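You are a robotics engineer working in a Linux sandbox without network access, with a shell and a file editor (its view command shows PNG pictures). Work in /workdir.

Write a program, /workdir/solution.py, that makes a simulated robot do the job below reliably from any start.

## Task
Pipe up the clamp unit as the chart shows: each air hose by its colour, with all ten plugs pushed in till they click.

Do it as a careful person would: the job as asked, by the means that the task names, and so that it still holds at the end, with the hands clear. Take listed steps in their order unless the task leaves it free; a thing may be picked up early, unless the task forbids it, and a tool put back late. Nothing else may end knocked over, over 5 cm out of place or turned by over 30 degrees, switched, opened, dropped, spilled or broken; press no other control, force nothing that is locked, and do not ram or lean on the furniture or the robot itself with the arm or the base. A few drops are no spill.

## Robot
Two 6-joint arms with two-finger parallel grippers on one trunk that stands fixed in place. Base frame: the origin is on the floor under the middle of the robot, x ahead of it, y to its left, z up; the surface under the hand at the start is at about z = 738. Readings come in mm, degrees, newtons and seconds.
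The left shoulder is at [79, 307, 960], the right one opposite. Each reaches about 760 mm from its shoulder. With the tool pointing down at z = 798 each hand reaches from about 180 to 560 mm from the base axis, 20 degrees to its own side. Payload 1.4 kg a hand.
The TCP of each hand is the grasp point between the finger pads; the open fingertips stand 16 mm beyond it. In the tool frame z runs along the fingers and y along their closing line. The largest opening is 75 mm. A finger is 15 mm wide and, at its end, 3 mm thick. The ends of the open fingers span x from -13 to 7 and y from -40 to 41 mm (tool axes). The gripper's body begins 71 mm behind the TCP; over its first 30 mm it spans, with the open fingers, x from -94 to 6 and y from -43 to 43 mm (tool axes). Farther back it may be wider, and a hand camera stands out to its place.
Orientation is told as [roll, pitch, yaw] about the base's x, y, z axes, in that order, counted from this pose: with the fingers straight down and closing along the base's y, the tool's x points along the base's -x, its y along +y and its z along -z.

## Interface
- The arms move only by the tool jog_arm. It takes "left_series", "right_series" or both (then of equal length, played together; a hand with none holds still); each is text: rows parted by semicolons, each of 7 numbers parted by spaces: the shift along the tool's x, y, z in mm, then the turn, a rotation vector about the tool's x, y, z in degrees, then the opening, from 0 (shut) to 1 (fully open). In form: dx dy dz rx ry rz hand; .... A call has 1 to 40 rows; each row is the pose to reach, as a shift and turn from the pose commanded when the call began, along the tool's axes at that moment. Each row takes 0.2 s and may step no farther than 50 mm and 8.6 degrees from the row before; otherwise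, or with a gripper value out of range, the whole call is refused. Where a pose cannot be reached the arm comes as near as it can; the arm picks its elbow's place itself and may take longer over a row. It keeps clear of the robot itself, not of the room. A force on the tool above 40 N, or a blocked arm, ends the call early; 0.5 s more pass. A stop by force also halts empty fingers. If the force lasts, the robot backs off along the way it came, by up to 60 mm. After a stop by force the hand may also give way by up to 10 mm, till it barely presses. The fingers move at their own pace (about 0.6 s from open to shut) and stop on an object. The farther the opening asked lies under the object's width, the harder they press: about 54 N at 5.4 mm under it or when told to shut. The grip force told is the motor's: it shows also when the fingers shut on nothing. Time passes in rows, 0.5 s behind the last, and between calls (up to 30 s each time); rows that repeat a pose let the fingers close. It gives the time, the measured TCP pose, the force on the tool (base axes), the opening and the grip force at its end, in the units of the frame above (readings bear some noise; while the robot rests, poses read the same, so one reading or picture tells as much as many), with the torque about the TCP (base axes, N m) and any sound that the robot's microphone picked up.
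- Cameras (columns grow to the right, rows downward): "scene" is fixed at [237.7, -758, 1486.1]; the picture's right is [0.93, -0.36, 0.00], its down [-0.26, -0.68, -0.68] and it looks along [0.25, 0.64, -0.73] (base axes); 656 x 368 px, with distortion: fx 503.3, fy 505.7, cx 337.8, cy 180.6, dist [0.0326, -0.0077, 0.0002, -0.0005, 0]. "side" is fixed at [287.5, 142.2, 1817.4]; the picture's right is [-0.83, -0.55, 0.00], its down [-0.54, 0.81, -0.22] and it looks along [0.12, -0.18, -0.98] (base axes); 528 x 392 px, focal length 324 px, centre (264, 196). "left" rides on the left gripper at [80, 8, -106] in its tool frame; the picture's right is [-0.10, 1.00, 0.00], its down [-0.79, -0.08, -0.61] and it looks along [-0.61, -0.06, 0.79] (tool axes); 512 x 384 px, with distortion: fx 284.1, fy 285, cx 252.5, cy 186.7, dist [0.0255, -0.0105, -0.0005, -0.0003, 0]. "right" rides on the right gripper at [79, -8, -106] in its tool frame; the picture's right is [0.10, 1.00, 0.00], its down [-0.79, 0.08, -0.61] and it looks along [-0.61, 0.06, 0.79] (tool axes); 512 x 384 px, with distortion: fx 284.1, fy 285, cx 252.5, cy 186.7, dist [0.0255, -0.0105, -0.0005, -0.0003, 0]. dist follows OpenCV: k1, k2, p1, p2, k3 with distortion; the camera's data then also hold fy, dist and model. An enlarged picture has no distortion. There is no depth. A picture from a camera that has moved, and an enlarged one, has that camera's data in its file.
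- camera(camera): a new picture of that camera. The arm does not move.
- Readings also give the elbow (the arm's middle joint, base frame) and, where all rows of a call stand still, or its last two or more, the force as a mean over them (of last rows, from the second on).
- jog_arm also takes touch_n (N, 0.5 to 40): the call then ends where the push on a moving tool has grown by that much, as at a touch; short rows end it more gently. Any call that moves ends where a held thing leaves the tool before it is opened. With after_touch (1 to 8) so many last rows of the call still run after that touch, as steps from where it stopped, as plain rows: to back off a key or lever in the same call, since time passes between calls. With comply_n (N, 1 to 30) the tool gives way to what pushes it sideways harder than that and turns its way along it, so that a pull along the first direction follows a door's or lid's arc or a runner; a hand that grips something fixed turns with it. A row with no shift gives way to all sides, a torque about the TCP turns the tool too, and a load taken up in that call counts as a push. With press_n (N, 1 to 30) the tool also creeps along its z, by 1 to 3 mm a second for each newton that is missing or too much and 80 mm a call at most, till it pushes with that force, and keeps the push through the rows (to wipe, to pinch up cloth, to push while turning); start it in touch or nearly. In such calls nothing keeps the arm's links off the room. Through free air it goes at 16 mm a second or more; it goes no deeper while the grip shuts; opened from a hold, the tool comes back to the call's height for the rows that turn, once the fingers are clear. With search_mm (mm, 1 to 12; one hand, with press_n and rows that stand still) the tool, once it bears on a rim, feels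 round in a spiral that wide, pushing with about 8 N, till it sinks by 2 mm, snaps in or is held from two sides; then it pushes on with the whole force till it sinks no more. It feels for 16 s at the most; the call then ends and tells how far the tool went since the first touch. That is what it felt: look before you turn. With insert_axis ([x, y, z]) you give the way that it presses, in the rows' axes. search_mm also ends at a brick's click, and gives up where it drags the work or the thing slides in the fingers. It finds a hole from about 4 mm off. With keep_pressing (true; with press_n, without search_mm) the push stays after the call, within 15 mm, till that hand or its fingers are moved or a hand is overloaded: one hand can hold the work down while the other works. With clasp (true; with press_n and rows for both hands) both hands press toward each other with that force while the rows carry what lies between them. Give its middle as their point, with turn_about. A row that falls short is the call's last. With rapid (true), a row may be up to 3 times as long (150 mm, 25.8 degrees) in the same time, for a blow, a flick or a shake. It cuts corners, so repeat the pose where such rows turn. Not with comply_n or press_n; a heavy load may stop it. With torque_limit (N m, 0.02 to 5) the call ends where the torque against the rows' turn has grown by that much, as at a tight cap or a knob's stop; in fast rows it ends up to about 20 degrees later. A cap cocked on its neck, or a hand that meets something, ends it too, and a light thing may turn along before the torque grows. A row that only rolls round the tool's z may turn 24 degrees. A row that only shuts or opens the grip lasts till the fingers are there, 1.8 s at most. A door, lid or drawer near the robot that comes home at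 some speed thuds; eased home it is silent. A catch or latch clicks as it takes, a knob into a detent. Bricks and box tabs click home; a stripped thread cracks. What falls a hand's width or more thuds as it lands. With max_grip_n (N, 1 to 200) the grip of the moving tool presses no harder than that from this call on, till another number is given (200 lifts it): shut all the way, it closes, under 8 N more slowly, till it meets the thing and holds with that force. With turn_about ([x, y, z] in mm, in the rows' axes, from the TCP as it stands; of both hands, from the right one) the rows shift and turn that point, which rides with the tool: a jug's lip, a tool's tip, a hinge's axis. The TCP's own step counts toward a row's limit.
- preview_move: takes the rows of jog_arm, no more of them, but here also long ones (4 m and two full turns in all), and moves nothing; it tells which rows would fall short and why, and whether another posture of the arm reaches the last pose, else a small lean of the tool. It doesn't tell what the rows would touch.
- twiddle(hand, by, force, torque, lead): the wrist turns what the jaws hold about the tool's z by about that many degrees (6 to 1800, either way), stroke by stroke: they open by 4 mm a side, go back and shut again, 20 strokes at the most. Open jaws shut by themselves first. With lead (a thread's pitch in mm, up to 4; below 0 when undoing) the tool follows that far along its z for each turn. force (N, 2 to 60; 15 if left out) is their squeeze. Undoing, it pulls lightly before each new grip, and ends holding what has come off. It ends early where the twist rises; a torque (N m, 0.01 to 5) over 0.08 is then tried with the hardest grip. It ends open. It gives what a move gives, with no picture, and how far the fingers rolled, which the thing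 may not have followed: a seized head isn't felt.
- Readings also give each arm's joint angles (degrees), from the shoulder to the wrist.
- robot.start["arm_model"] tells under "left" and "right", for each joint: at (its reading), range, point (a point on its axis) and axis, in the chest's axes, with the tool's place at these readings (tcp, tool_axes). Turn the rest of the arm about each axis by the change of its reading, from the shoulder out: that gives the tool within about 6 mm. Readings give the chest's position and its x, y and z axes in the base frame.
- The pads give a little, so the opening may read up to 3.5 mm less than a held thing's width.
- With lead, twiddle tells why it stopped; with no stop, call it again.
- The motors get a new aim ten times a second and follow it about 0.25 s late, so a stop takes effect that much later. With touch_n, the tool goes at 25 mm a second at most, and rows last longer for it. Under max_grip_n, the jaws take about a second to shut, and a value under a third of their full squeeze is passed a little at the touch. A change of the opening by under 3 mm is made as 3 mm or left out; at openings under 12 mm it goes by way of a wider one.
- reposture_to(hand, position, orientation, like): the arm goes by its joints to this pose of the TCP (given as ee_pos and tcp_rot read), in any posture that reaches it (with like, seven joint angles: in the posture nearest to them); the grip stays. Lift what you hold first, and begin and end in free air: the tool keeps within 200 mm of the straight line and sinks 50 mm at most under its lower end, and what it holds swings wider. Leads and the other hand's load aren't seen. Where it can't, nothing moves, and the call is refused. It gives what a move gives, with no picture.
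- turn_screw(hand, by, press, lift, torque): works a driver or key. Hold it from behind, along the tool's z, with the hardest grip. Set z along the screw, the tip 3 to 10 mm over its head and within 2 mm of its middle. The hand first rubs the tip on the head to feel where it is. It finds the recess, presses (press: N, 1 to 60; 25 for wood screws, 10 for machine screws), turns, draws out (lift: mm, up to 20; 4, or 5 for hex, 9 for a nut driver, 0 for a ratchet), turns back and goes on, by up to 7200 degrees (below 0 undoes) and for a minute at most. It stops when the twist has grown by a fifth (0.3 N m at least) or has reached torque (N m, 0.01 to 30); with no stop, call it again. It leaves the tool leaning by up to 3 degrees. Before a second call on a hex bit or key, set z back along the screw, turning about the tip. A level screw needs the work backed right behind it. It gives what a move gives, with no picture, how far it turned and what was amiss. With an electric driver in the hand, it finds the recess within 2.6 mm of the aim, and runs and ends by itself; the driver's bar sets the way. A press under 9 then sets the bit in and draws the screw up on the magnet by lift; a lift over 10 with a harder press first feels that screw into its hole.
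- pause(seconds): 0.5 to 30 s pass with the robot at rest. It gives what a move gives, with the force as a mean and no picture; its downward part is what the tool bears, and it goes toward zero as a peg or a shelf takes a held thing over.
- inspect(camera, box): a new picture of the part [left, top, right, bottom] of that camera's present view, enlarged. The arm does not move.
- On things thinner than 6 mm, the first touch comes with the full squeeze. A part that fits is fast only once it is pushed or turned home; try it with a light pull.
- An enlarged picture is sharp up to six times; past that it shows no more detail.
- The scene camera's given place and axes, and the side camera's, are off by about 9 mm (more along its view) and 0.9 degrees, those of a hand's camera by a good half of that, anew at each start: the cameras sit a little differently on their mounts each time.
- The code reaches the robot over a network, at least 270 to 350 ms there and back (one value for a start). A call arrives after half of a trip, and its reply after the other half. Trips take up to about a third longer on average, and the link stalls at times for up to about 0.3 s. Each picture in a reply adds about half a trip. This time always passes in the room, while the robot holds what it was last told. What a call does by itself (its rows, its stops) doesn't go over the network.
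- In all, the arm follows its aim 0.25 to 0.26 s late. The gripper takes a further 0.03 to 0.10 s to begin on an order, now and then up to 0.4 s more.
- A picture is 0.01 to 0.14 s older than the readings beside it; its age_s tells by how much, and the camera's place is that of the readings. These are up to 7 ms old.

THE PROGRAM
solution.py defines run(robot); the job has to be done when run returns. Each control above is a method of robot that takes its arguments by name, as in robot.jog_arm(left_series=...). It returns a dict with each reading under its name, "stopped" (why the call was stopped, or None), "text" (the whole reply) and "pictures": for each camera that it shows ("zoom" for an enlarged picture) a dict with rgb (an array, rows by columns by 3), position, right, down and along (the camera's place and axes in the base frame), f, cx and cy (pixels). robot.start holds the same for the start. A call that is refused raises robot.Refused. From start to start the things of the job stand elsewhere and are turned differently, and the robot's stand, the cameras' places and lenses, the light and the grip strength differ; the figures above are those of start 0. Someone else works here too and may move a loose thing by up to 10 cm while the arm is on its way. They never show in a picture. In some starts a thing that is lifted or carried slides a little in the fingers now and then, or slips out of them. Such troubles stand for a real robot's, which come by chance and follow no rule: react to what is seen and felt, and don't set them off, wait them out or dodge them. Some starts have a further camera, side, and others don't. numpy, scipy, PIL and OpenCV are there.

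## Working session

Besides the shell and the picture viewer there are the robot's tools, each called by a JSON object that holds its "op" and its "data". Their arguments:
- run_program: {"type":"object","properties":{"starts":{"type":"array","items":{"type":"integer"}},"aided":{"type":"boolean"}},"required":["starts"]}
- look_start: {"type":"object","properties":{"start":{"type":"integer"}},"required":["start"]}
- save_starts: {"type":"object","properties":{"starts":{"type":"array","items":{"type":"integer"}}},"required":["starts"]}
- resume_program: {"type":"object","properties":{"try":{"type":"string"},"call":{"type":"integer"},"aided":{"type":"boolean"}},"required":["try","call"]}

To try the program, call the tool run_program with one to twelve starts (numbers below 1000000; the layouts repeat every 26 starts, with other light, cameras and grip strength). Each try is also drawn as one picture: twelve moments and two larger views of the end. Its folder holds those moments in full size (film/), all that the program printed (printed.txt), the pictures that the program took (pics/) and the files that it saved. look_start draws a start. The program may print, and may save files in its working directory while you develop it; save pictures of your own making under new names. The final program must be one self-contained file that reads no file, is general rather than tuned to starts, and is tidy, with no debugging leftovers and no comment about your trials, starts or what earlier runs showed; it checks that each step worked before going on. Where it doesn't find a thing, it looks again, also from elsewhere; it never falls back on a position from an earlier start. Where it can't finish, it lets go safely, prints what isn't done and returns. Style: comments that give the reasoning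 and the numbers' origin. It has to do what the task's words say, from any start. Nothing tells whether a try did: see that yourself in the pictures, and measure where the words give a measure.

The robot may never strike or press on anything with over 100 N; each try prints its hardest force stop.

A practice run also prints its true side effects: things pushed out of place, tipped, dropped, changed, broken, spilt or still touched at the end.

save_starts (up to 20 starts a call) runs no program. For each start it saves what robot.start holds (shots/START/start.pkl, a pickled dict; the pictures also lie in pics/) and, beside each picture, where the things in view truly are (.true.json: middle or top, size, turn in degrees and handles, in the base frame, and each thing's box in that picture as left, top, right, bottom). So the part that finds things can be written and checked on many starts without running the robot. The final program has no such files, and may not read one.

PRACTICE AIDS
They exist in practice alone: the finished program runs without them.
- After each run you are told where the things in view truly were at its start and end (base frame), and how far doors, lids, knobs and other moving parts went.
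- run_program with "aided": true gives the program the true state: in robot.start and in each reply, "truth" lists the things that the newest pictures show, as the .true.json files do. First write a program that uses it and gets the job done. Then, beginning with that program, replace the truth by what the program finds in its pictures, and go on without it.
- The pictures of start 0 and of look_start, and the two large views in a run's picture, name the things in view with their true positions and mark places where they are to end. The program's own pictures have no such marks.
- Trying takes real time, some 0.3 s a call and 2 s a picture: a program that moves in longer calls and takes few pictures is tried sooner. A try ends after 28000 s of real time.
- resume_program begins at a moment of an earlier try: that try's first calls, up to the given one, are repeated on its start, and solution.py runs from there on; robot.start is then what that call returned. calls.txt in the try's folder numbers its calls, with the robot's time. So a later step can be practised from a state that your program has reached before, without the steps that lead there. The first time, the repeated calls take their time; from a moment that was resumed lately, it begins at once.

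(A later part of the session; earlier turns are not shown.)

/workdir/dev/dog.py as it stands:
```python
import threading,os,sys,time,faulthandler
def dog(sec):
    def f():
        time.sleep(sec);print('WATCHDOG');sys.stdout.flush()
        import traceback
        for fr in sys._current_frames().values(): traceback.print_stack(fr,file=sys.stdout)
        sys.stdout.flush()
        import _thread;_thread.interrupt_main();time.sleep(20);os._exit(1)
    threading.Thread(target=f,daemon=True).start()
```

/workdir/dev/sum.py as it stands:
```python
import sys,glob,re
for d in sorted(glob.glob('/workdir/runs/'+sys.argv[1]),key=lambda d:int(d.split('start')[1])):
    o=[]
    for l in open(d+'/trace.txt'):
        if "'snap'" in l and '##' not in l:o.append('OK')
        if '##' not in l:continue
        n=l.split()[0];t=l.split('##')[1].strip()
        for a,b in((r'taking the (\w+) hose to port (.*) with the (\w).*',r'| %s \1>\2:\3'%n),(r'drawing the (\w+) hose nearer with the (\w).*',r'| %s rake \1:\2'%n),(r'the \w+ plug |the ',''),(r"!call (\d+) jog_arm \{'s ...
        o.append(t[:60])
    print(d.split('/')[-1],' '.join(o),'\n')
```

```bash
cd /workdir; sed -n 480,960p src/h_job.py
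```

```text
        done = self.finished()
        ranks = {colour: 0 if self.anchor(colour) or self.standing(colour) else 500 + 3 * self.crowding(colour, done)
                 for colour in CHART if colour not in done}
        kinds = [(rank + cost, steps) for colour, rank in ranks.items() for cost, steps in self.options(colour)]
        least, best = np.inf, None
        for cost, steps in sorted(kinds, key=lambda kind: kind[0]):
            for step in steps if cost < least else ():
                if step.cost < IMPOSSIBLE and cost + step.cost < least:
                    least, best = cost + step.cost, step
        return best

    def fetch(self, rake):
        arm = rake.arm
        self.park(self.arms[arm is self.arms[0]])
        arm.opening = 0
        self.go(arm, rake.q[0])
        # Some 2 N keep the fingertips on the table, however the soft arm hangs.
        stroke = rake.q[1:-1] + push_lead(arm, rake.q[1:-1], GRIP_POINT, -2 * UP)
        if not (arm.move(stroke[:1], 0.2) and arm.move([*stroke[1:], rake.q[-1]], 0.25)):
            raise Trouble("the %s arm was stopped while it drew the %s hose" % (arm.side, rake.colour))

    def look_closely(self, arm, plug):
        """Measure a loose plug anew with the hand's camera. If it is gone, look round for it."""
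        found = self.measure(arm, plug)
        if found.score < 0.48:
            if not port_of(plug):
                self.loose[plug.colour].remove(plug)
                self.blanks.append(plug.p)
                self.scan(arm, [plug.colour], plug.p, 260)
                self.bend(plug.colour)
            raise Trouble("the %s plug is not seen where it was" % plug.colour)
        moved = norm(found.at(HOSE_END) - plug.at(HOSE_END)) > 15
        plug.p, plug.R, plug.score = found.p, found.R, found.score
        if moved or self.anchor(plug.colour):
            self.bend(plug.colour)

    def approach(self, grasp):
        """Bring the open hand near the plug. Gives the grasp as planned anew from there."""
        arm, plug = grasp.arm, grasp.plug
        self.park(self.arms[arm is self.arms[0]])
        arm.opening = grasp.opening
        for _ in range(3):
            self.go(arm, grasp.above)
            self.look_closely(arm, plug)
            grasp = Grasp(self.obstacles(arm, plug), plug, grasp.holds, grasp.port, arm.q)
            if grasp.cost > IMPOSSIBLE:
                raise Trouble("the %s plug cannot be taken as it lies" % plug.colour)
            arm.opening = grasp.opening
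            if abs(grasp.above - arm.q).max() < 12 and arm.distance(grasp.above) < 14:
                break
        arm.move([grasp.q + 0.4 * (grasp.above - grasp.q)], 0.15)
        return grasp

    def take(self, grasp):
        """Steer the fingers round the plug, or round the hose behind it, by eye, and shut them."""
        arm, plug, axes = grasp.arm, grasp.plug, grasp.arm.model.tool(grasp.q)[1]
        pinch = grip_height(grasp.hold) > NECK
        # The depth between the pads matters most; across them, the fingers centre the plug.
        gauges = block_diag((axes @ grasp.hold.R).T / np.c_[[1.5, 3, 2 if grasp.port else 4]], np.eye(3) / 3)
        for tries in range(8):
            self.look_closely(arm, plug)
            p, R = arm.pose()
            if lies_flat(plug):
                plug.R = frame_round(plug.axis * [1, 1, 0], plug.R[:, 0])
            spot = (plug.at(grip_height(grasp.hold)) - p) @ R
            miss = np.r_[R @ (spot - grasp.spot), turn_vector(axes @ R.T)]
            flees = norm(plug.p - grasp.place) > 12                     # the hand pushes it along: now or never
            if abs(gauges[:3] @ miss).max() < (3 if flees else 1 + tries / 4):
                break
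            if flees or norm(miss[:3]) > 35 or tries == 7:
                raise Trouble("the fingers do not get round the %s plug" % plug.colour)
            if abs(spot[1]) > 6.5 or tries == 3:    # a finger would come down on it or sticks: line up from outside
                miss[:3] += 14 * way_out(axes)
            arm.steer(grasp.spot, miss, gauges)
        # Fingers that stand on the table have to follow it down as they shut. A hose is not to be crushed.
        lead = push_lead(arm, arm.q, GRIP_POINT, -1.5 * UP) * (grasp.grounded or pinch and lies_flat(plug))
        arm.grip(0, lead, max_grip_n=20 if pinch else 200)
        self.held, self.blanks = grasp.hold, []
        if pinch and arm.width < 1.5:
            raise Trouble("the fingers have missed the %s hose" % plug.colour)
        if not pinch:
            self.check_hold(arm)

    def peeling(self, arm, q):
        """Postures on the arc that lifts a hose from q on, until it hangs free or, if begun, passes over the arches."""
        obstacles = self.obstacles(arm)
        p, R = arm.model.tool(q)
        along = R @ self.held.axis * [1, 1, 0]
        if self.anchor(self.held.colour):
            return [obstacles.nearly(p + on * along + up * UP, R, self.strain) for on, up in ((10, 50), (100, 140))]
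        tip = np.zeros(3)
        if norm(along) < 0.3:                       # from an upright plug the hose might fall on the hand or the unit
            along, tip = heading(0), 55 * unit(np.cross(UP, R[:, 2]))
        return [obstacles.nearly(p + on * along + up * UP, turn(share * tip) @ R)
                for on, up, share in ((5, 80, 0), (45, 190, 0.5), (110, 300, 1))]

    def lay_down(self, arm, q):
        """Bring the held end of a hose down to this posture, so that the hose comes to lie straight."""
        held, way = self.held, self.peeling(arm, q)[::-1]
        self.go(arm, way[0], plug_balls(held), self.strain, 0.4)
        if not arm.move([*way[1:], q], 0.3) or arm.pose()[0][2] > arm.model.tool(q)[0][2] + 30:
            raise Trouble("the %s hose could not be laid down" % held.colour)
        plug = held.out_of(*arm.pose())
        self.loose[held.colour] = [Plug(held.colour, plug.p, plug.R)]

    def put_down(self, grasp, targets):
        """Lay the hose in hand at the best of the targets that the arm gets to, or else back where it was taken."""
        arm = grasp.arm
        for _ in range(3):
            cost, q = laying(self.obstacles(arm, grasp.plug), grasp, self.held, *targets)
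            if cost > IMPOSSIBLE:
                break
            try:
                return self.lay_down(arm, q)
            except Caught:
                raise
            except Trouble as trouble:
                print(trouble)
                plug = self.held.out_of(*arm.model.tool(q))
                self.setbacks += 2 * [(arm, plug.p, plug.R[:, 0])]
        return self.lay_down(arm, grasp.q + 0.1 * (grasp.above - grasp.q))

    def pull_out(self, arm):
        """Draw the held plug out of the port in which it may stand, no harder than it takes."""
        if port_of(self.held.out_of(*arm.pose())):
            self.lift(arm, 45)
        for k, force in enumerate(range(10, 35, 4)):
            if not port_of(self.held.out_of(*arm.pose())):
                return
            self.press(arm, -force, 0.4 * (-1) ** k)
        self.press(arm, 0)
        raise Caught("the %s plug sticks in its port" % self.held.colour)

    def raise_hose(self, arm, high):
        """Lift what has been taken: a little, or clear of all other hoses."""
        colour, stood = self.held.colour, port_of(self.held.out_of(*arm.pose()))
        self.pull_out(arm)
        self.loose[colour] = []
        self.bend(colour)
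        if stood and self.anchor(colour):           # any higher, and the hose would be drawn taut
            return
        way = self.peeling(arm, arm.q)
        for part in (way[:1], way[1:])[:1 + high]:  # held fast, the hand pulls with a newton for some 6 mm
            if not arm.move(part, 0.3) or arm.distance(part[-1]) > 33:
                raise Caught("the %s hose does not come up" % colour)
        if arm.width < 1.5:
            raise Trouble("the fingers have lost the %s hose" % colour)

    def strain(self, places, axes):
        """A cost for tool poses on the way, which keeps a begun hose slack and a hanging one clear of the unit."""
        hold = self.held
        plugs, directions, anchor = places + axes @ hold.p, axes @ hold.axis, self.anchor(hold.colour)
        cost = 30 * np.minimum(0, directions[..., 2]) ** 2
        if anchor:
            way = seated_plug(hold.colour, anchor).at(HOSE_END + 30) - plugs - (HOSE_END + 30) * directions
            apart = angle_between(np.cross(directions, -axes[..., 2]), np.cross(directions, way))
            return cost + np.maximum(0, norm(way) - 180) ** 2 / 50 + np.maximum(0, berth(hold) + 15 - apart) ** 2 / 50
        end = plugs + hanging_end(directions)       # from an upright plug it might swing round to any side
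        over = np.maximum(0, UNIT_EDGE - end[..., 0])
        return (cost + np.maximum(0, 25 - angle_between(directions, UP)) / 2
                + (over ** 2 + np.maximum(0, 10 + np.minimum(over, 70) - end[..., 2]) ** 2) / 500)

    def lifting(self, places, axes):
        """A cost for tool poses that take the weight off the hose's free end."""
        end = places + axes @ self.held.p + hanging_end(axes @ self.held.axis)
        return np.maximum(0, 100 + end[..., 2]) ** 2 / 300

    def lift(self, arm, height):
        p, R = arm.pose()
        q = arm.model.joints(p + height * UP, R)
        if not in_range(q, 1):                      # at the end of its reach the shoulder alone has to do
            q = arm.q + np.eye(6)[1] * height / arm.sweeps(GRIP_POINT)[1, 2]
        arm.move([q], 0.25)

    def check_hold(self, arm, ahead=0.0):
        """Measure the plug in the fingers anew. Gives the picture, which also shows that many mm ahead of its tip."""
        def prior(p, axis):
            return np.concatenate([(p - held.p) / [4, 2, 4], (axis - held.axis) / [0.2, 0.04, 0.2]], -1)

        held = self.held
        if not 12 < arm.width < 19:
            raise Trouble("the fingers do not hold the %s plug: they are %.1f mm apart" % (held.colour, arm.width))
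        view = arm.photo(held.out_of(*arm.pose()).at(-4 - ahead / 2), 48 + ahead)
        found = refit(view.moved(arm.model.camera_place, arm.model.camera_axes), held, prior)
        if found.score > min(0.55, max(0.4, held.score - 0.1)):         # else a hose hangs in front of the camera
            self.held = found
        return view

    # ----- Setting it in -----

    def choose_side(self, grasp, extra_cost):
        """Which of the SIDES of the port the hand is to lie on, for the plug as it is held."""
        held, port = self.held, grasp.port
        obstacles = self.obstacles(grasp.arm, seated_plug(held.colour, port))
        wound = winding(obstacles, held, (grasp.place, grasp.axis, grasp.side), (port_top(port), UP, SIDES))
        cost = np.where(wound < IMPOSSIBLE, setting(obstacles, held, port) + wound + extra_cost, np.inf)
        if np.isinf(cost.min()) or ((FINGER_CORNERS - held.p) @ held.axis).min() < COLLAR:
            raise Trouble("the %s plug cannot be set in as it is held" % held.colour)
        return cost.argmin()

    def carry(self, arm, port, side):
        """Bring the held plug over the port."""
        held = self.held
        over, arm.load = over_port(arm, held, port, side), np.zeros(6)
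        self.go(arm, over, plug_balls(held), self.strain if self.anchor(held.colour) else self.lifting, 0.35)
        if arm.distance(over) > 30:
            raise Trouble("the %s hose holds the hand back" % held.colour)

    def land(self, arm, port, side, way):
        """Bring the first plug of a hose over the port, and in passing set the free end down that way from it.

        Each hose has a curl of its own. If that takes the end to where it is hard to get at, aim off and try again."""
        held, colour, foot = self.held, self.held.colour, port_top(port) * [1, 1, 0]
        obstacles, over = self.obstacles(arm, seated_plug(colour, port)), over_port(arm, held, port, side)
        _, places, _, crowded, costs = self.once_begun(colour, port).lanes(colour, other_port(colour, port))
        goal, aim, way_back = foot + LANDING * way, way, []
        for _ in range(3):
            # The end has to bear on the table before the plug is turned upright, or the hose would swing round.
            low = leaning(obstacles, held, foot + 135 * aim - 135 * UP, aim, over)
            high = leaning(obstacles, held, foot + (LANDING - 20) * aim + 10 * UP, aim, low)
            self.loose[colour] = []
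            for q, extra_cost in (*way_back, (high, self.strain), (low, self.lifting)):
                self.go(arm, q, plug_balls(held), extra_cost, 0.35)
            self.loose[colour] = [landed_plug(colour, port, goal)]
            self.carry(arm, port, side)
            end = next(filter(None, (spot_end(eye.photo(goal, 450), colour, port) for eye in self.watchers)), None)
            if end is None:
                return
            got, wanted = ((costs - crowded)[norm(places - place).argmin()] for place in (end.p, goal))
            astray = angle_between((places - foot) * [1, 1, 0], (end.p - foot) * [1, 1, 0]).min() > 8
            miss = bearing(end.p - foot, way) * (astray or got > wanted + 400)
            aim, way_back = turn(-np.clip(0.8 * miss, -45, 45) * UP) @ aim, [(low, None), (high, None)]
            if abs(miss) < 12 or angle_between(aim, way) > 60 or aim[0] < 0:        # never towards the robot
                return

    def sight_port(self, arm, port):
        """Measure plug and port in one picture. Gives the way from the tip to the port's mouth."""
        gap = self.held.out_of(*arm.pose()).at(TIP)[2] - PORT_TOP
        view = self.check_hold(arm, max(gap + 14, 4))
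        mouth, found = find_port(view, self.mouth)
        if found > 0.5:                             # along the line of sight, a sound calibration beats a picture
            sight, offset = unit(mouth - view.p), mouth - port_top(port)
            across = offset - offset @ sight * sight
            self.mouth = port_top(port) + (across if norm(across) < 5 else offset) * [1, 1, 0.5]
        return (mouth if found > 0.35 else self.mouth) - self.held.out_of(*arm.pose()).at(TIP)

    def aim(self, arm, port, offset):
        """Steer the arc on which the shoulder lowers the tip through the port's mouth, with the plug upright.

        Gives the shoulder's turn that puts the tip 3 mm deep."""
        last = np.zeros(5)
        for tries in range(9):
            miss = self.sight_port(arm, port) + offset
            miss = np.r_[miss, np.degrees(np.cross(arm.pose()[1] @ self.held.axis, UP))]
            fall = arm.sweeps(self.held.at(TIP))[1]
            off_arc = np.eye(6) - np.outer(fall / fall[2], np.eye(6)[2])
            gauges = np.vstack([off_arc[:2] / 0.6, off_arc[3:5] / 1.5, np.eye(6)[2] / 5])
            errors = norm((gauges[:4] @ miss).reshape(2, 2)) / [1, 1.3]
            if errors.max() < 1 + (tries / 6) ** 2 and -20 < miss[2] < -1:
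                return (miss[2] - 3) / fall[2]
            if tries > 2 and norm(miss[:3] + 6 * UP) > 14:
                break
            change = miss + 6 * fall / fall[2]
            overshot = gauges @ change @ last < -0.4 * last @ last      # a joint has swung through its play
            short = arm.steer(self.held.at(TIP), change * (0.6 if overshot else 1), gauges)
            arm.load = np.clip(arm.load + short - np.clip(short, -0.5, 0.5), -MOST_LOAD, MOST_LOAD)
            last = gauges @ change
        raise Trouble("something keeps the %s plug from port %s" % (self.held.colour, port))

    def enter(self, arm, port, side):
        """Set the nipple into the port. One joint alone lowers it, whose arc friction cannot bend."""
        self.check_hold(arm)
        self.mouth = port_top(port)
        for ahead, aside in ((0, 0), (0, 0), (1.3, 0), (-1.3, 0), (0, 1), (0, -1), (2.5, 0), (-2.5, 0)):
            hover = arm.model.joints(*tool_for(self.held, self.mouth + (9 - TIP) * UP, UP, side))
            if not in_range(hover, 0.5) or abs(hover - arm.q).max() > 30:
                raise Trouble("port %s is out of reach for the %s plug as it is held" % (port, self.held.colour))
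            arm.move([hover], 0.15)
            drop = self.aim(arm, port, ahead * side + aside * np.cross(UP, side) - 0.7 * UP)
            arm.creep(np.eye(6)[1] * drop, free=False)
            for force in (4, 8):                    # the mouth is a funnel, some 2 mm wide and deep
                self.press(arm, force)
                miss = self.sight_port(arm, port)
                if miss[2] > 2 and norm(miss[:2]) < 4:
                    return
                if miss[2] < 0.5 or norm(miss[:2]) > 2.5:
                    break
        raise Trouble("the %s plug did not find port %s" % (self.held.colour, port))

    def press(self, arm, force, rock=0.0):
        """Bear down on the plug with this force, as straight as the room allows, and rock it sideways (in N m)."""
        for askance in np.linspace(0, 0.34, 18):
            lead, room = bear_down(arm, arm.q, self.held, force, askance)
            if room > 7:
                break
        _, R, _, axes = forward(arm.sign, arm.q)
        sway = rock * np.clip(room / 14, 0, 1) * axes @ unit(R[:, 2] * [1, 1, 0]) / STIFFNESS
        commands = arm.q + lead + np.outer(np.linspace(-1, 1, 7 if rock else 4), sway)
        excess = overreach(arm, arm.q, commands).max()
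        if excess > 1.4 or room < -2:
            return False
        if excess < 1:
            return arm.play(arm.spaced(commands, 0.4))
        return arm.play(arm.spaced([commands[-2], arm.q + 0.8 * lead / excess]))    # too short to count as blocked

    def push(self, arm, port):
        """Push ever harder until the plug snaps in, then ease off so that the arm does not spring.

        Friction in the wrist can hold the plug askew, so that it binds: a stubborn one is rocked."""
        self.sounds.discard("snap")
        refusals = 0
        for k, force in enumerate((8, 12, 16, 19, 21, 23, 25, 27, 29, 31, 34)):
            refusals += not self.press(arm, force, 0.4 * (-1) ** k * (force > 20))
            if "snap" in self.sounds or refusals == 3:
                break
        if force < 20:                              # the latch takes up to 3 mm before the plug is home
            self.press(arm, 19)
        for share in (0.35, 0.1, 0):
            self.press(arm, share * force)
        depth = self.sight_port(arm, port)[2]       # 13 mm when it is home
        if depth < (9.5 if "snap" in self.sounds else 12):
            raise Trouble("the %s plug did not click in port %s" % (self.held.colour, port))

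    def lodge(self, arm, port):
        """Set a plug that only waits here deep enough to stay upright, yet short of the latch, which begins at 7 mm."""
        for force in (6, 8, 10, 12):
            if self.sight_port(arm, port)[2] > 5.5:
                break
            self.press(arm, force)
        self.press(arm, 0)

    def set_in(self, grasp):
        """Take the held plug to its port and push it home, from another side if need be."""
        arm, colour, port = grasp.arm, grasp.colour, grasp.port
        extra_cost, ways = (0, None) if self.anchor(colour) else self.landings(colour, port)
        self.choose_side(grasp, extra_cost)         # a hold that is of no use is best given up before the lift
        self.raise_hose(arm, high=ways is not None)
        for _ in range(3):
            self.check_hold(arm)
            k = self.choose_side(grasp, extra_cost)
            try:
                if ways is None or self.loose[colour]:
                    self.carry(arm, port, SIDES[k])
                else:
                    self.land(arm, port, SIDES[k], ways[k])
                self.enter(arm, port, SIDES[k])
                if port in CHART[colour]:
                    self.push(arm, port)
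                    self.seated.add(port)
                else:
                    self.lodge(arm, port)
                return
            except Trouble as trouble:
                self.setbacks.append((arm, port_top(port), SIDES[k]))
                if isinstance(trouble, Caught):
                    raise
                print(trouble)
                self.pull_out(arm)
        raise Trouble("the %s plug does not go into port %s" % (colour, port))

    def let_go(self, arm):
        """Open the fingers and draw them off the plug."""
        arm.load = np.zeros(6)
        arm.grip(max(arm.opening, arm.width + 15))
        p, R = arm.pose()
        ways = unit(np.array([-R[:, 2] + 0.3 * UP, way_out(R), UP]))
        q = arm.model.joints(p + 45 * ways, np.tile(R, (3, 1, 1)))
        cost = self.obstacles(arm).unease(q, OPENING) + [0, 10, 40]
        if np.isfinite(cost.min()):
            arm.move([q[cost.argmin()]], 0.3)

    def handle(self, grasp, targets=None):
        """Take a hose and set its plug in. If it has no port to go to, or fails to, lay it down for a better start."""
        arm, colour, attempt = grasp.arm, grasp.colour, (grasp.arm, grasp.place, grasp.side)
        try:
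            grasp = self.approach(grasp)
            self.take(grasp)
            if grasp.port:
                self.set_in(grasp)
            else:
                self.raise_hose(arm, high=True)
                self.put_down(grasp, targets)
        except Trouble as trouble:
            print(trouble)
            self.setbacks.append(attempt)
            lifted = self.held and arm.width > 1.5 and grasp.plug not in self.loose[colour]
            if lifted and grasp.port and not isinstance(trouble, Caught):
                self.loose[colour] = []
                self.put_down(grasp, self.targets(colour))
        finally:
            if self.held and port_of(self.held.out_of(*arm.pose())):
                self.note(self.held.out_of(*arm.pose()))
            self.held = None
            self.bend(colour)
            self.let_go(arm)

    def step(self, option):
        colour = option.colour
        self.tries[type(option), colour] += 1
        if isinstance(option, Grasp):
            print("taking the %s hose to port %s with the %s arm" % (colour, option.port, option.arm.side))
            self.handle(option)
        elif isinstance(option, Shift):
            print("shifting the %s hose with the %s arm" % (colour, option.arm.side))
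            self.handle(option.grasp, option.targets)
        elif isinstance(option, Rake):
            print("drawing the %s hose along with the %s arm" % (colour, option.arm.side))
            self.setbacks.append((option.arm, option.place, option.side))   # counts if the hose stays put
            self.distrust(self.loose[colour])
            self.fetch(option)
        else:
            print("beginning the %s hose afresh" % colour)
            self.restarts.append(self.anchor(colour))
            self.strike_off(colour, self.anchor(colour))

    def strike_off(self, colour, port):
        """From now on this plug counts as a loose one that stands in its port."""
        self.seated.remove(port)
        self.loose[colour].append(seated_plug(colour, port))
        self.tries.clear()

    def check_seats(self):
        """Strike off each port that a fixed camera sees empty, or whose plug it sees standing high."""
        for colour in CHART:
            for port in self.seated & set(CHART[colour]):
                views = [watcher.photo(port_top(port) + 10 * UP, 70) for watcher in self.watchers if watcher.marks_seen]
                if any(is_open(view, port) for view in views) or stands_high(views, seated_plug(colour, port)):
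                    print("the %s plug has come out of port %s" % (colour, port))
                    self.strike_off(colour, port)

    def work(self):
        """Look, choose and act until all plugs are in, 24 rounds in a row have got no farther, or time is up."""
        self.prepare()
        wanted, most, idle = list(CHART), 0, 0
        while idle < 24 and max(arm.time for arm in self.arms) < PATIENCE:
            try:
                for arm in self.arms:
                    self.park(arm)
                if "pop" in self.sounds or len(self.seated) == len(PORTS):
                    self.sounds.clear()
                    self.check_seats()
                if len(self.seated) == len(PORTS):
                    return
                self.survey(wanted)
                option = self.choose()
                wanted = [option.colour] if option else list(CHART)
                if option is None:
                    idle += 3
                    del self.setbacks[::2]          # what has failed once is now worth another try
                    self.distrust(plug for colour in CHART for plug in self.loose[colour] if plug.score < 0.6)
                    raise Trouble("no plug is found within reach")
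                self.step(option)
            except Trouble as trouble:
                print(trouble)
            idle += 1
            if len(self.seated) > most:
                most, idle = len(self.seated), 0
                self.tries.clear()
                self.fetching.cache_clear()

    def finish(self):
        for arm in self.arms:
            try:
                self.park(arm)
            except Trouble as trouble:
                print(trouble)
        left = ["%s into %s" % (colour, port) for colour in CHART for port in CHART[colour] if port not in self.seated]
        print("not done: " + ", ".join(left) if left else "all ten plugs have clicked in")


def run(robot):
    job = Job(robot)
    try:
        job.work()
    except Trouble as trouble:
        print(trouble)
    finally:
        job.finish()
```

```bash
cd /workdir/dev; cat tr.sh; cat s.sh; cat films.py | head -40; ls ../runs/058_start576 | head; ./s.sh '058_start576' 1700 | head -80
```

```text
#!/bin/bash
# tr.sh RUN start from to [exclude-regex]
awk -v a=$3 -v b=$4 '$1>=a && $1<=b' /workdir/runs/$1_start$2/trace.txt | grep -v "${5:-XXXX}" | sed 's/  */ /g; s/\. / /g; s/\.\]/]/g; s/\[ /[/g' | cut -c1-${W:-170}
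#!/bin/bash
python3 sum.py "$1" | sed 's/shifting \([a-z]*\) hose with \(.\)[a-z]* arm/| shift \1:\2/g; s/no plug is found within reach/NOPLUG/g' | grep . | cut -c1-${2:-1100}
from util import *
# films.py NNN W start:calls[:tagprefix] ...  calls = a,b,c (first picture at/after each) or a-b (all between)
ims=[];W=int(sys.argv[2])
for a in sys.argv[3:]:
    s,cs,*t=a.split(':');run='%s_start%s'%(sys.argv[1],s);PH,K=load(run)
    I=[i for i,p in enumerate(PH) if p['tag'].startswith(t[0] if t else 'film') and 'file' in p]
    if '-' in cs:lo,hi=map(int,cs.split('-'));J=[i for i in I if lo<=PH[i]['call']<=hi]
    else:J=[next((i for i in I if PH[i]['call']>=int(c)),I[-1]) for c in cs.split(',')]
    ims+=[shown(run,PH,i,W/cv2.imread(PH[i]['file']).shape[1]) for i in J]
h=max(i.shape[0] for i in ims)
sheet([cv2.copyMakeBorder(i,0,h-i.shape[0],0,0,0) for i in ims],min(len(ims),1560//W))
calls.txt
film
film.png
log.pkl
pics
printed.txt
solution.py
trace.txt
058_start576 | shift black:r | 117 black>P:r OK | 181 black>OUT:l OK drawing yellow hose along with left arm drawing red hose along with right arm | shift red:r | 303 red>2:r OK | 361 red>CB:l OK | shift blue:l | 440 blue>1:l OK | 503 blue>CA:l OK drawing yellow hose along with right arm | shift yellow:r | 591 yellow>3:r OK | 646 yellow>FA:r OK NOPLUG NOPLUG NOPLUG NOPLUG NOPLUG NOPLUG not done: green into FB, green into 4 
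```

```bash
cd /workdir/dev; ./s.sh '058_start588' 1700 | head -80; cat t_628.py; cat harness.py; cat util.py
```

```text
058_start588 | shift black:l | 129 black>P:l OK | 197 black>OUT:l OK | shift red:l | 284 red>2:l OK | 343 red>CB:l OK | shift yellow:l | 422 yellow>3:l OK | 476 yellow>FA:r OK drawing green hose along with left arm drawing green hose along with left arm drawing green hose along with left arm | 571 blue>1:l OK | 621 blue>CA:l OK NOPLUG NOPLUG NOPLUG NOPLUG NOPLUG NOPLUG not done: green into FB, green into 4 
from sim import *
b=np.array([456,-25,746.2,-2.5]);Rb=turn([0,0,b[3]])
raw={'black':[(633,103),(602,-227)],'blue':[(660,211),(650,-121)],'red':[(679,127),(667,-205)],'yellow':[(751,185),(698,-143)],'green':[(765,116),(755,-216)]}
U=lambda p:(np.r_[p,754]-b[:3])@Rb
B[628]=(b,{c:[U(p) for p in v] for c,v in raw.items()});pickle.dump(B,open('boards.pkl','wb'))
j=make(628);j.restarts=[];j.blanks=[];j.survey([])
def rep(j,c):
    for arm in j.workers:
        print(c,arm.side,[p.p[:2].round() for p in j.loose[c]],'pinch',[[round(min(9999,pinching(j.obstacles(arm,p),p,P).cost)) for P in(HOSE_PINCHES,PLUG_PINCHES,BACK_PINCHES)] for p in j.loose[c]],end=' ')
        r=[r for r in j.rakes(c) if r.arm is arm][0]
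        print('rake %.0f'%r.cost,hasattr(r,'q') and (r.place.round(),r.q[1].round(),'pitch %.0f'%angle_between(arm.model.tool(r.q[1])[1][:,2],-UP)))
for c in CHART:rep(j,c)
j.loose['green']=lying('green',U((771,114)),U((777,-217)));j.bend('green');rep(j,'green')
"""Wraps the robot: logs calls, pictures and truth for offline work."""
import pickle,time,traceback,sys,numpy as np,copy,cv2
import core
from core import *
from dog import dog
np.set_printoptions(precision=1,suppress=True,linewidth=200)
PH=[];CALLS=[];STATE={'t':0,'n':0,'truth':None,'tag':'','job':None}
LOG=open('trace.txt','w',buffering=1)
def log(*a):print('%3d %5.0f'%(STATE['n'],STATE['t']),*a,file=LOG)
def both(*a):log('##',*a)
core.print=both
class Wrap:
    def __init__(s,r):
        s.r=r;s.start=dict(r.start);s.Refused=r.Refused
        if STATE.get('noside'):s.start['pictures']={k:v for k,v in r.start['pictures'].items() if k!='side'}
    def __getattr__(s,n):
        f=getattr(s.r,n)
        def g(**k):
            if time.time()>STATE['end']:raise KeyboardInterrupt('time is up')
            STATE['n']+=1
            try:o=f(**k)
            except s.r.Refused as e:both('  !REFUSED',n,str(e)[:200]);raise
            STATE['t']=o.get('time_s',STATE['t'])
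            STATE['last']=o
            if o.get('pictures'):STATE['truth']=o.get('truth')
            x={a:b for a,b in o.items() if (a in('stopped','heard') or 'out of reach' in a) and b}
            if x:(log if x=={'heard':'snap'} else both)('  !call %d %s'%(STATE['n'],n),str(x)[:260])
            return o
        return g
def caller():
    f=sys._getframe(2);n=[]
    while f and len(n)<3:
        if f.f_code.co_filename.endswith('core.py') and f.f_code.co_name!='photo':n.append(f.f_code.co_name)
        f=f.f_back
    return '<'.join(n)
def hook(obj,name):
    def deco(g):
        f=getattr(obj,name)
        setattr(obj,name,lambda *a,**k:g(f,*a,**k))
    return deco
@hook(core.Camera,'photo')
def _(f,cam,*a,**k):
    v=f(cam,*a,**k);d=dict(view=View(None,v.f,v.centre,v.p,v.R),side=cam.name,truth=STATE['truth'],call=STATE['n'],t=STATE['t'],tag=STATE['tag'] or caller(),fits=[])
    for arm in STATE['job'].arms:
        if arm.side==cam.name:d.update(q=arm.q.copy(),cmd=arm.command.copy(),tool=arm.pose(),x=arm.model.x.copy(),width=arm.width,force=arm.force)
    PH.append(d);return v
@hook(core.Job,'__init__')
def _(f,job,*a):STATE['job']=job;f(job,*a)
@hook(core,'fine_fit')
def _(f,view,plug,*a,**k):
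    o=f(view,plug,*a,**k);PH[-1]['fits'].append(('plug',view.p,view.R,o.p.copy(),o.R.copy(),o.score,o.colour));return o
@hook(core,'find_port')
def _(f,view,e,*a):
    o=f(view,e,*a);PH[-1]['fits'].append(('port',view.p,view.R,o[0],np.eye(3),o[1],''));STATE['found']=o[1];return o
def tilt(p):return 'p%s tilt %.0f az %.0f s%.2f'%(p.p,angle_between(p.axis,UP),np.degrees(np.arctan2(-p.axis[1],-p.axis[0])),p.score)
@hook(core.Job,'check_hold')
def _(f,job,arm,*a):
    o=f(job,arm,*a);h=job.held;log('   hold #%d'%(len(PH)-1),(h.at(GRIP_HEIGHT)-GRIP_POINT)@frame_round(h.axis,-UP),'slant %.1f y %.1f s%.2f w%.1f'%(np.degrees(np.arctan2(-h.axis[0],-h.axis[2])),np.degrees(h.axis[1]),h.score,arm.width));return o
@hook(core.Job,'sight_port')
def _(f,job,arm,port,*a):
    o=f(job,arm,port,*a);p,R=arm.pose();w=job.held.out_of(p,R);m=o+w.at(TIP);B=frame_round(UP,R[:,2])
    log('   port',(m-port_top(port))@B,'f%.2f TIP'%STATE['found'],(w.at(TIP)-m)@B,'lean',np.degrees(w.axis@B)[:2],'F',arm.force@arm.model.axes@B);return o
@hook(core,'measure')
def _(f,view,*a,**k):
    n=len(PH[-1]['fits']);o=f(view,*a,**k)
    if o:PH[-1]['fits'][n:]=[('plug',view.p,view.R,o.p.copy(),o.R.copy(),o.score,o.colour)]
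    return o
@hook(core,'stands_high')
def _(f,view,plug):
    o=f(view,plug);x=max(PH[-1]['fits'],key=lambda x:x[5],default=None);x and log('   seat',plug.colour,o,[((x[3]-plug.p).round(1).tolist(),round(x[5],2))]);return o
@hook(core.Job,'go')
def _(f,job,arm,*a,**k):
    o=f(job,arm,*a,**k)
    if sys._getframe(2).f_code.co_name in('carry','land'):snap(job,'carry')
    return o
@hook(core.Job,'let_go')
def _(f,job,*a):
    snap(job,'letgo');return f(job,*a)
@hook(core.Job,'look_closely')
def _(f,job,arm,plug,*a):
    o=f(job,arm,plug,*a);log('   look #%d'%(len(PH)-1),tilt(plug),'in tool',(lambda h:(h.at(GRIP_HEIGHT)-GRIP_POINT)@frame_round(h.axis,-UP))(plug.into(*arm.pose())));return o
@hook(core.Arm,'read')
def _(f,arm,reply):f(arm,reply);arm.force=np.array(reply[arm.side+'_wrist_force'],float)
@hook(core.Arm,'play')
def _(f,arm,c,*a,**k):
    o=f(arm,c,*a,**k);CALLS.append(dict(n=STATE['n'],side=arm.side,cmd=np.array(c),q=arm.q.copy(),F=arm.force,tag=caller()))
    return o
@hook(core.Job,'press')
def _(f,job,arm,force,*a):
    o=f(job,arm,force,*a);w=job.held.out_of(*arm.pose());log('   press %.0f'%force,o,'F',arm.force,'tip z %.1f lean %.1f'%(w.at(TIP)[2]-PORT_TOP,angle_between(w.axis,UP)));return o
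@hook(core.Job,'take')
def _(f,job,*a):
    snap(job,'take');return f(job,*a)
@hook(core.Arm,'creep')
def _(f,arm,t,*a,**k):
    q=arm.q+t;o=f(arm,t,*a,**k);log('   creep',t,'err',arm.pose()[0]-arm.model.tool(q)[0]);return o
@hook(core.Arm,'move')
def _(f,arm,w,*a,**k):
    o=f(arm,w,*a,**k);log('   move',caller(),len(w),arm.side[0],arm.q.round(),arm.pose()[0].round(),'err',arm.pose()[0]-arm.model.tool(w[-1])[0]);return o
@hook(core.Job,'survey')
def _(f,job,cs,*a,**k):
    f(job,cs,*a,**k)
    for c in cs:log(' survey',c,[tilt(p) for p in job.loose[c]])
@hook(core.Job,'choose')
def _(f,job,*a):
    snap(job,'choose');STATE.setdefault('jobs',[]).append(freeze(job));o=f(job,*a);g=getattr(o,'grasp',o)
    hasattr(g,'q') and log(' choose cost %.0f/%.0f op %.0f'%(o.cost,g.cost,getattr(g,'opening',0)),getattr(g,'spot',''),g.q.reshape(-1,6)[:2][-1].round(),g.place.round(),getattr(g,'hold',None) and 'sl %.0f h %.0f'%(np.degrees(np.arctan2(-g.hold.axis[0],-g.hold.axis[2])),grip_height(g.hold)),{k:v for k,v in job.burdens.items() if v});return o
@hook(core.Job,'raise_hose')
def _(f,job,*a,**k):
    f(job,*a,**k);snap(job,'raised')
az=lambda v:np.degrees(np.arctan2(v[1],v[0]))
@hook(core.Job,'carry')
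def _(f,job,arm,port,side):
    o=f(job,arm,port,side);l=sys._getframe(2).f_locals.get('aim')
    log(' carried',port,'side %.0f'%az(side),l is not None and 'aim %.0f'%az(l));return o
@hook(core,'spot_end')
def _(f,view,c,port):
    o=f(view,c,port)
    if STATE['job'].held:log(' end seen',o and '%.0f'%az(o.p-port_top(port)),'#%d'%(len(PH)-1))
    return o
@hook(core.Job,'lay_down')
def _(f,job,arm,q):
    log(' lay',tilt(job.held.out_of(*arm.model.tool(q))));return f(job,arm,q)
def snap(job,tag):
    if job.watchers and STATE.get('film',1):STATE['tag']='film '+tag;job.watchers[0].photo(np.array([110,0,60.]),480);STATE['tag']=''
def freeze(job):
    d={k:copy.deepcopy(v) for k,v in job.__dict__.items() if k not in('robot','arms','watchers','workers','setbacks','step','prepare')};d['setbacks']=[]
    d['n']=STATE['n'];d['armstate']=[(a.side,a.q.copy(),a in getattr(job,'workers',[])) for a in job.arms];return d
def guard(robot,f,sec):
    dog(sec+150);STATE['end']=time.time()+sec;t0=time.process_time();t1=time.time();keep={}
    try:f(Wrap(robot),keep)
    except BaseException:both(traceback.format_exc()[-900:] if time.time()<STATE['end'] else 'TIME UP');print(traceback.format_exc()[-80:].strip())
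    job=STATE['job']
    for a in job.arms:
        keep[a.side]=a.model;a.model.sightings=[(s[0],None,*s[2:4]) for s in a.model.sightings]
    keep['jobs']=STATE.get('jobs',[])+[freeze(job)];keep['calls']=CALLS
    for p in PH:p['view'].rgb=None
    pickle.dump((PH,keep),open('log.pkl','wb'))
    print('seated %d sim %.0f cpu %.0f real %.0f pics %d'%(len(job.seated),STATE['t'],time.process_time()-t0,time.time()-t1,len(PH)))

def revive(robot,run,call):
    ph,K=pickle.load(open('/workdir/runs/%s/log.pkl'%run,'rb'))
    robot.start['pictures']={n:robot.camera(camera=n)['pictures'][n] for n in('scene','side') if any(p['side']==n for p in ph)}
    STATE['n']+=call;job=core.Job(robot)
    d=[j for j in K['jobs'] if j['n']<=call+1][-1]
    job.__dict__.update({k:v for k,v in d.items() if k not in('sounds','n','armstate')})
    for a in job.arms:
        a.model=K[a.side]
        if a.width<20:a.opening=0
    job.workers=[a for a,x in zip(job.arms,d['armstate']) if x[2]]
    for name in('scene','side'):
        v=[p['view'] for p in ph if p['side']==name and 'pose_watchers' not in p['tag']]
        if v:c=core.Camera(robot,name);c.p,c.R=v[-1].p,v[-1].R;c.marks_seen=16;job.watchers.append(c)
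    first=[p['side'] for p in ph if p['tag'].startswith('film')][0];job.watchers.sort(key=lambda c:c.name!=first)
    return job

def carry_on(robot,run,call,until,sec=1300):
    def f(r,keep):
        job=revive(r,run,call);job.prepare=lambda:None;step=job.step
        def s(o):
            step(o)
            if until(job):raise Trouble('enough')
        class Done(Exception):pass
        def s(o):
            step(o)
            if until(job):raise Done
        job.step=s
        try:job.work()
        except Done:pass
        del job.step,job.prepare
    guard(robot,f,sec)
from core import *
import pickle,sys,json,glob,time
sys.path.insert(0,'/workdir')
from mont import mont
np.set_printoptions(precision=1,suppress=True,linewidth=200)
def asview(c):
    K=np.array([[c['f'],0,c['cx']-.5],[0,c.get('fy',c['f']),c['cy']-.5],[0,0,1]]);K2=K.copy();K2[1,1]=c['f']
    rgb=cv2.undistort(c['rgb'],K,np.array(c['dist'],float),None,K2) if 'dist' in c else c['rgb']
    return View(rgb,c['f'],K[:2,2],np.array(c['position'],float),np.c_[c['right'],c['down'],c['along']])
def bgr(v):return v.rgb[:,:,::-1].copy()
def line(im,v,a,b,col=(0,255,255),s=1):
    P=np.linspace(a,b,20);P=P[((P-v.p)@v.R[:,2])>30]
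    if len(P)>1:cv2.polylines(im,[np.round(((v.project(P)+.5)*s-.5)*8).astype(np.int32)],False,col,1,cv2.LINE_AA,3)
def box(im,v,lo,hi,col=(0,255,255),s=1):
    C=np.array(list(itertools.product(*zip(lo,hi))),float)
    for a,b in itertools.combinations(C,2):
        if (a!=b).sum()==1:line(im,v,a,b,col,s)
def load(run):
    PH,K=pickle.load(open(glob.glob(f'/workdir/runs/{run}/log.pkl')[0],'rb'))
    F=sorted(glob.glob(f'/workdir/runs/{run}/pics/*_zoom.png'),key=lambda f:int(f.split('/')[-1].split('_')[0]))
    for p,f in zip(PH,F):p['file']=f
    return PH,K
def runs(pat):return [p.split('/')[-1] for p in sorted(glob.glob('/workdir/runs/'+pat))]
def reposed(ph,keep):return ph['view'].moved(*keep[ph['side']].camera(ph['q']))
def draw(im,v,p,R,edges=None,col=(255,0,255),s=1):
    P=np.transpose((edges or plug_edges)((v.p-p)@R),(1,0,2))[0]
    for u in v.project(p+P@R.T):cv2.circle(im,tuple(np.round(((u+.5)*s-.5)*8).astype(int).tolist()),8,col,-1,cv2.LINE_AA,3)
def crop(im,v,p,half=32,out=200):
    u=v.project(p);h=half*v.f/norm(p-v.p);k=out/2/h
    return cv2.warpAffine(im,np.array([[k,0,out/2-k*u[0]],[0,k,out/2-k*u[1]]]),(out,out),flags=cv2.INTER_LINEAR)
def label(im,t):
    for i,l in enumerate(t.split('\n')):
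        cv2.putText(im,l,(2,11+12*i),0,.38,(0,0,0),2,cv2.LINE_AA);cv2.putText(im,l,(2,11+12*i),0,.38,(255,255,255),1,cv2.LINE_AA)
    return im
def sheet(ims,cols,f='/workdir/v/a.png'):
    ims=list(ims);ims+=[ims[0]*0]*(-len(ims)%cols)
    cv2.imwrite(f,np.vstack([np.hstack(ims[i:i+cols]) for i in range(0,len(ims),cols)]))
def plot(series,xr,yr,size=(300,220),title=''):
    im=np.full((size[1],size[0],3),255,np.uint8)
    T=lambda x,y:np.round(np.c_[(np.asarray(x)-xr[0])/(xr[1]-xr[0])*size[0],(yr[1]-np.asarray(y))/(yr[1]-yr[0])*size[1]]).astype(np.int32)
    for r,ax in((xr,0),(yr,1)):
        st=10**np.floor(np.log10((r[1]-r[0])/2))
        for g in np.arange(np.ceil(r[0]/st),r[1]/st)*st:cv2.polylines(im,[T(*([[g,g],yr] if ax==0 else [xr,[g,g]]))],False,(120,)*3 if abs(g)<1e-9 else (220,)*3)
    for x,y,c,l in series:
        if l:cv2.polylines(im,[T(x,y)],False,c,1,cv2.LINE_AA)
        else:[cv2.circle(im,tuple(u.tolist()),2,c,-1) for u in T(x,y)]
    cv2.rectangle(im,(0,0),size,(0,0,0));cv2.putText(im,title,(3,12),0,.4,(0,0,0));return im
class Fake:
    leads=LEADS;lead=Arm.lead;load=0
    def __init__(s,side,model,q=PARKINGS[0]):s.side=side;s.sign=1 if side=='right' else -1;s.model=model;s.q=q;s.opening=s.width=32
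def thaw(K,i):
    job=Job.__new__(Job);d=K['jobs'][i];job.held=None;job.blanks=[];job.__dict__.update(d);job.restarts=list(collections.Counter(d.get("restarts",[])).elements())
    job.arms=[Fake(s,K[s],q) for s,q,w in d['armstate']];job.workers=[a for a,x in zip(job.arms,d['armstate']) if x[2]];return job
def pic(run,ph):
    v=ph['view'];v.tints={};v.rgb=cv2.imread(ph['file'])[:,:,::-1].copy();return v
def shown(run,PH,i,s=1,fits=True):
    ph=PH[i];v=pic(run,ph);im=cv2.resize(bgr(v),None,fx=s,fy=s,interpolation=cv2.INTER_AREA if s<1 else cv2.INTER_CUBIC);t='%s #%d c%d %s'%(run[9:],i,ph['call'],ph['tag'][:22])
    for kind,vp,vR,p,R,sc,c in ph['fits']:
        if fits:draw(im,v.moved(vp,vR),p,R,port_edges if kind=='port' else None,s=s)
        t+='\n%s %.2f'%(c or kind,sc)
    return label(im,t)
import os
if os.path.exists('/workdir/v/a.png'):os.remove('/workdir/v/a.png')
import copy
_K=None
def fakejob(x,y,z,yaw):
    global _K
    if _K is None:_K=load('019_start0')[1]
    job=Job.__new__(Job);job.arms=[Fake(s,copy.copy(_K[s])) for s in('left','right')];job.workers=job.arms
    for a in job.arms:a.model.use(np.r_[np.array([x,y,z-(x-350)*.0175])-a.model.MIDDLE,0,0,yaw,np.zeros(12)])
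    job.loose={c:[] for c in CHART};job.seated=set();job.curves={};job.setbacks=[];job.restarts=collections.Counter();return job
```

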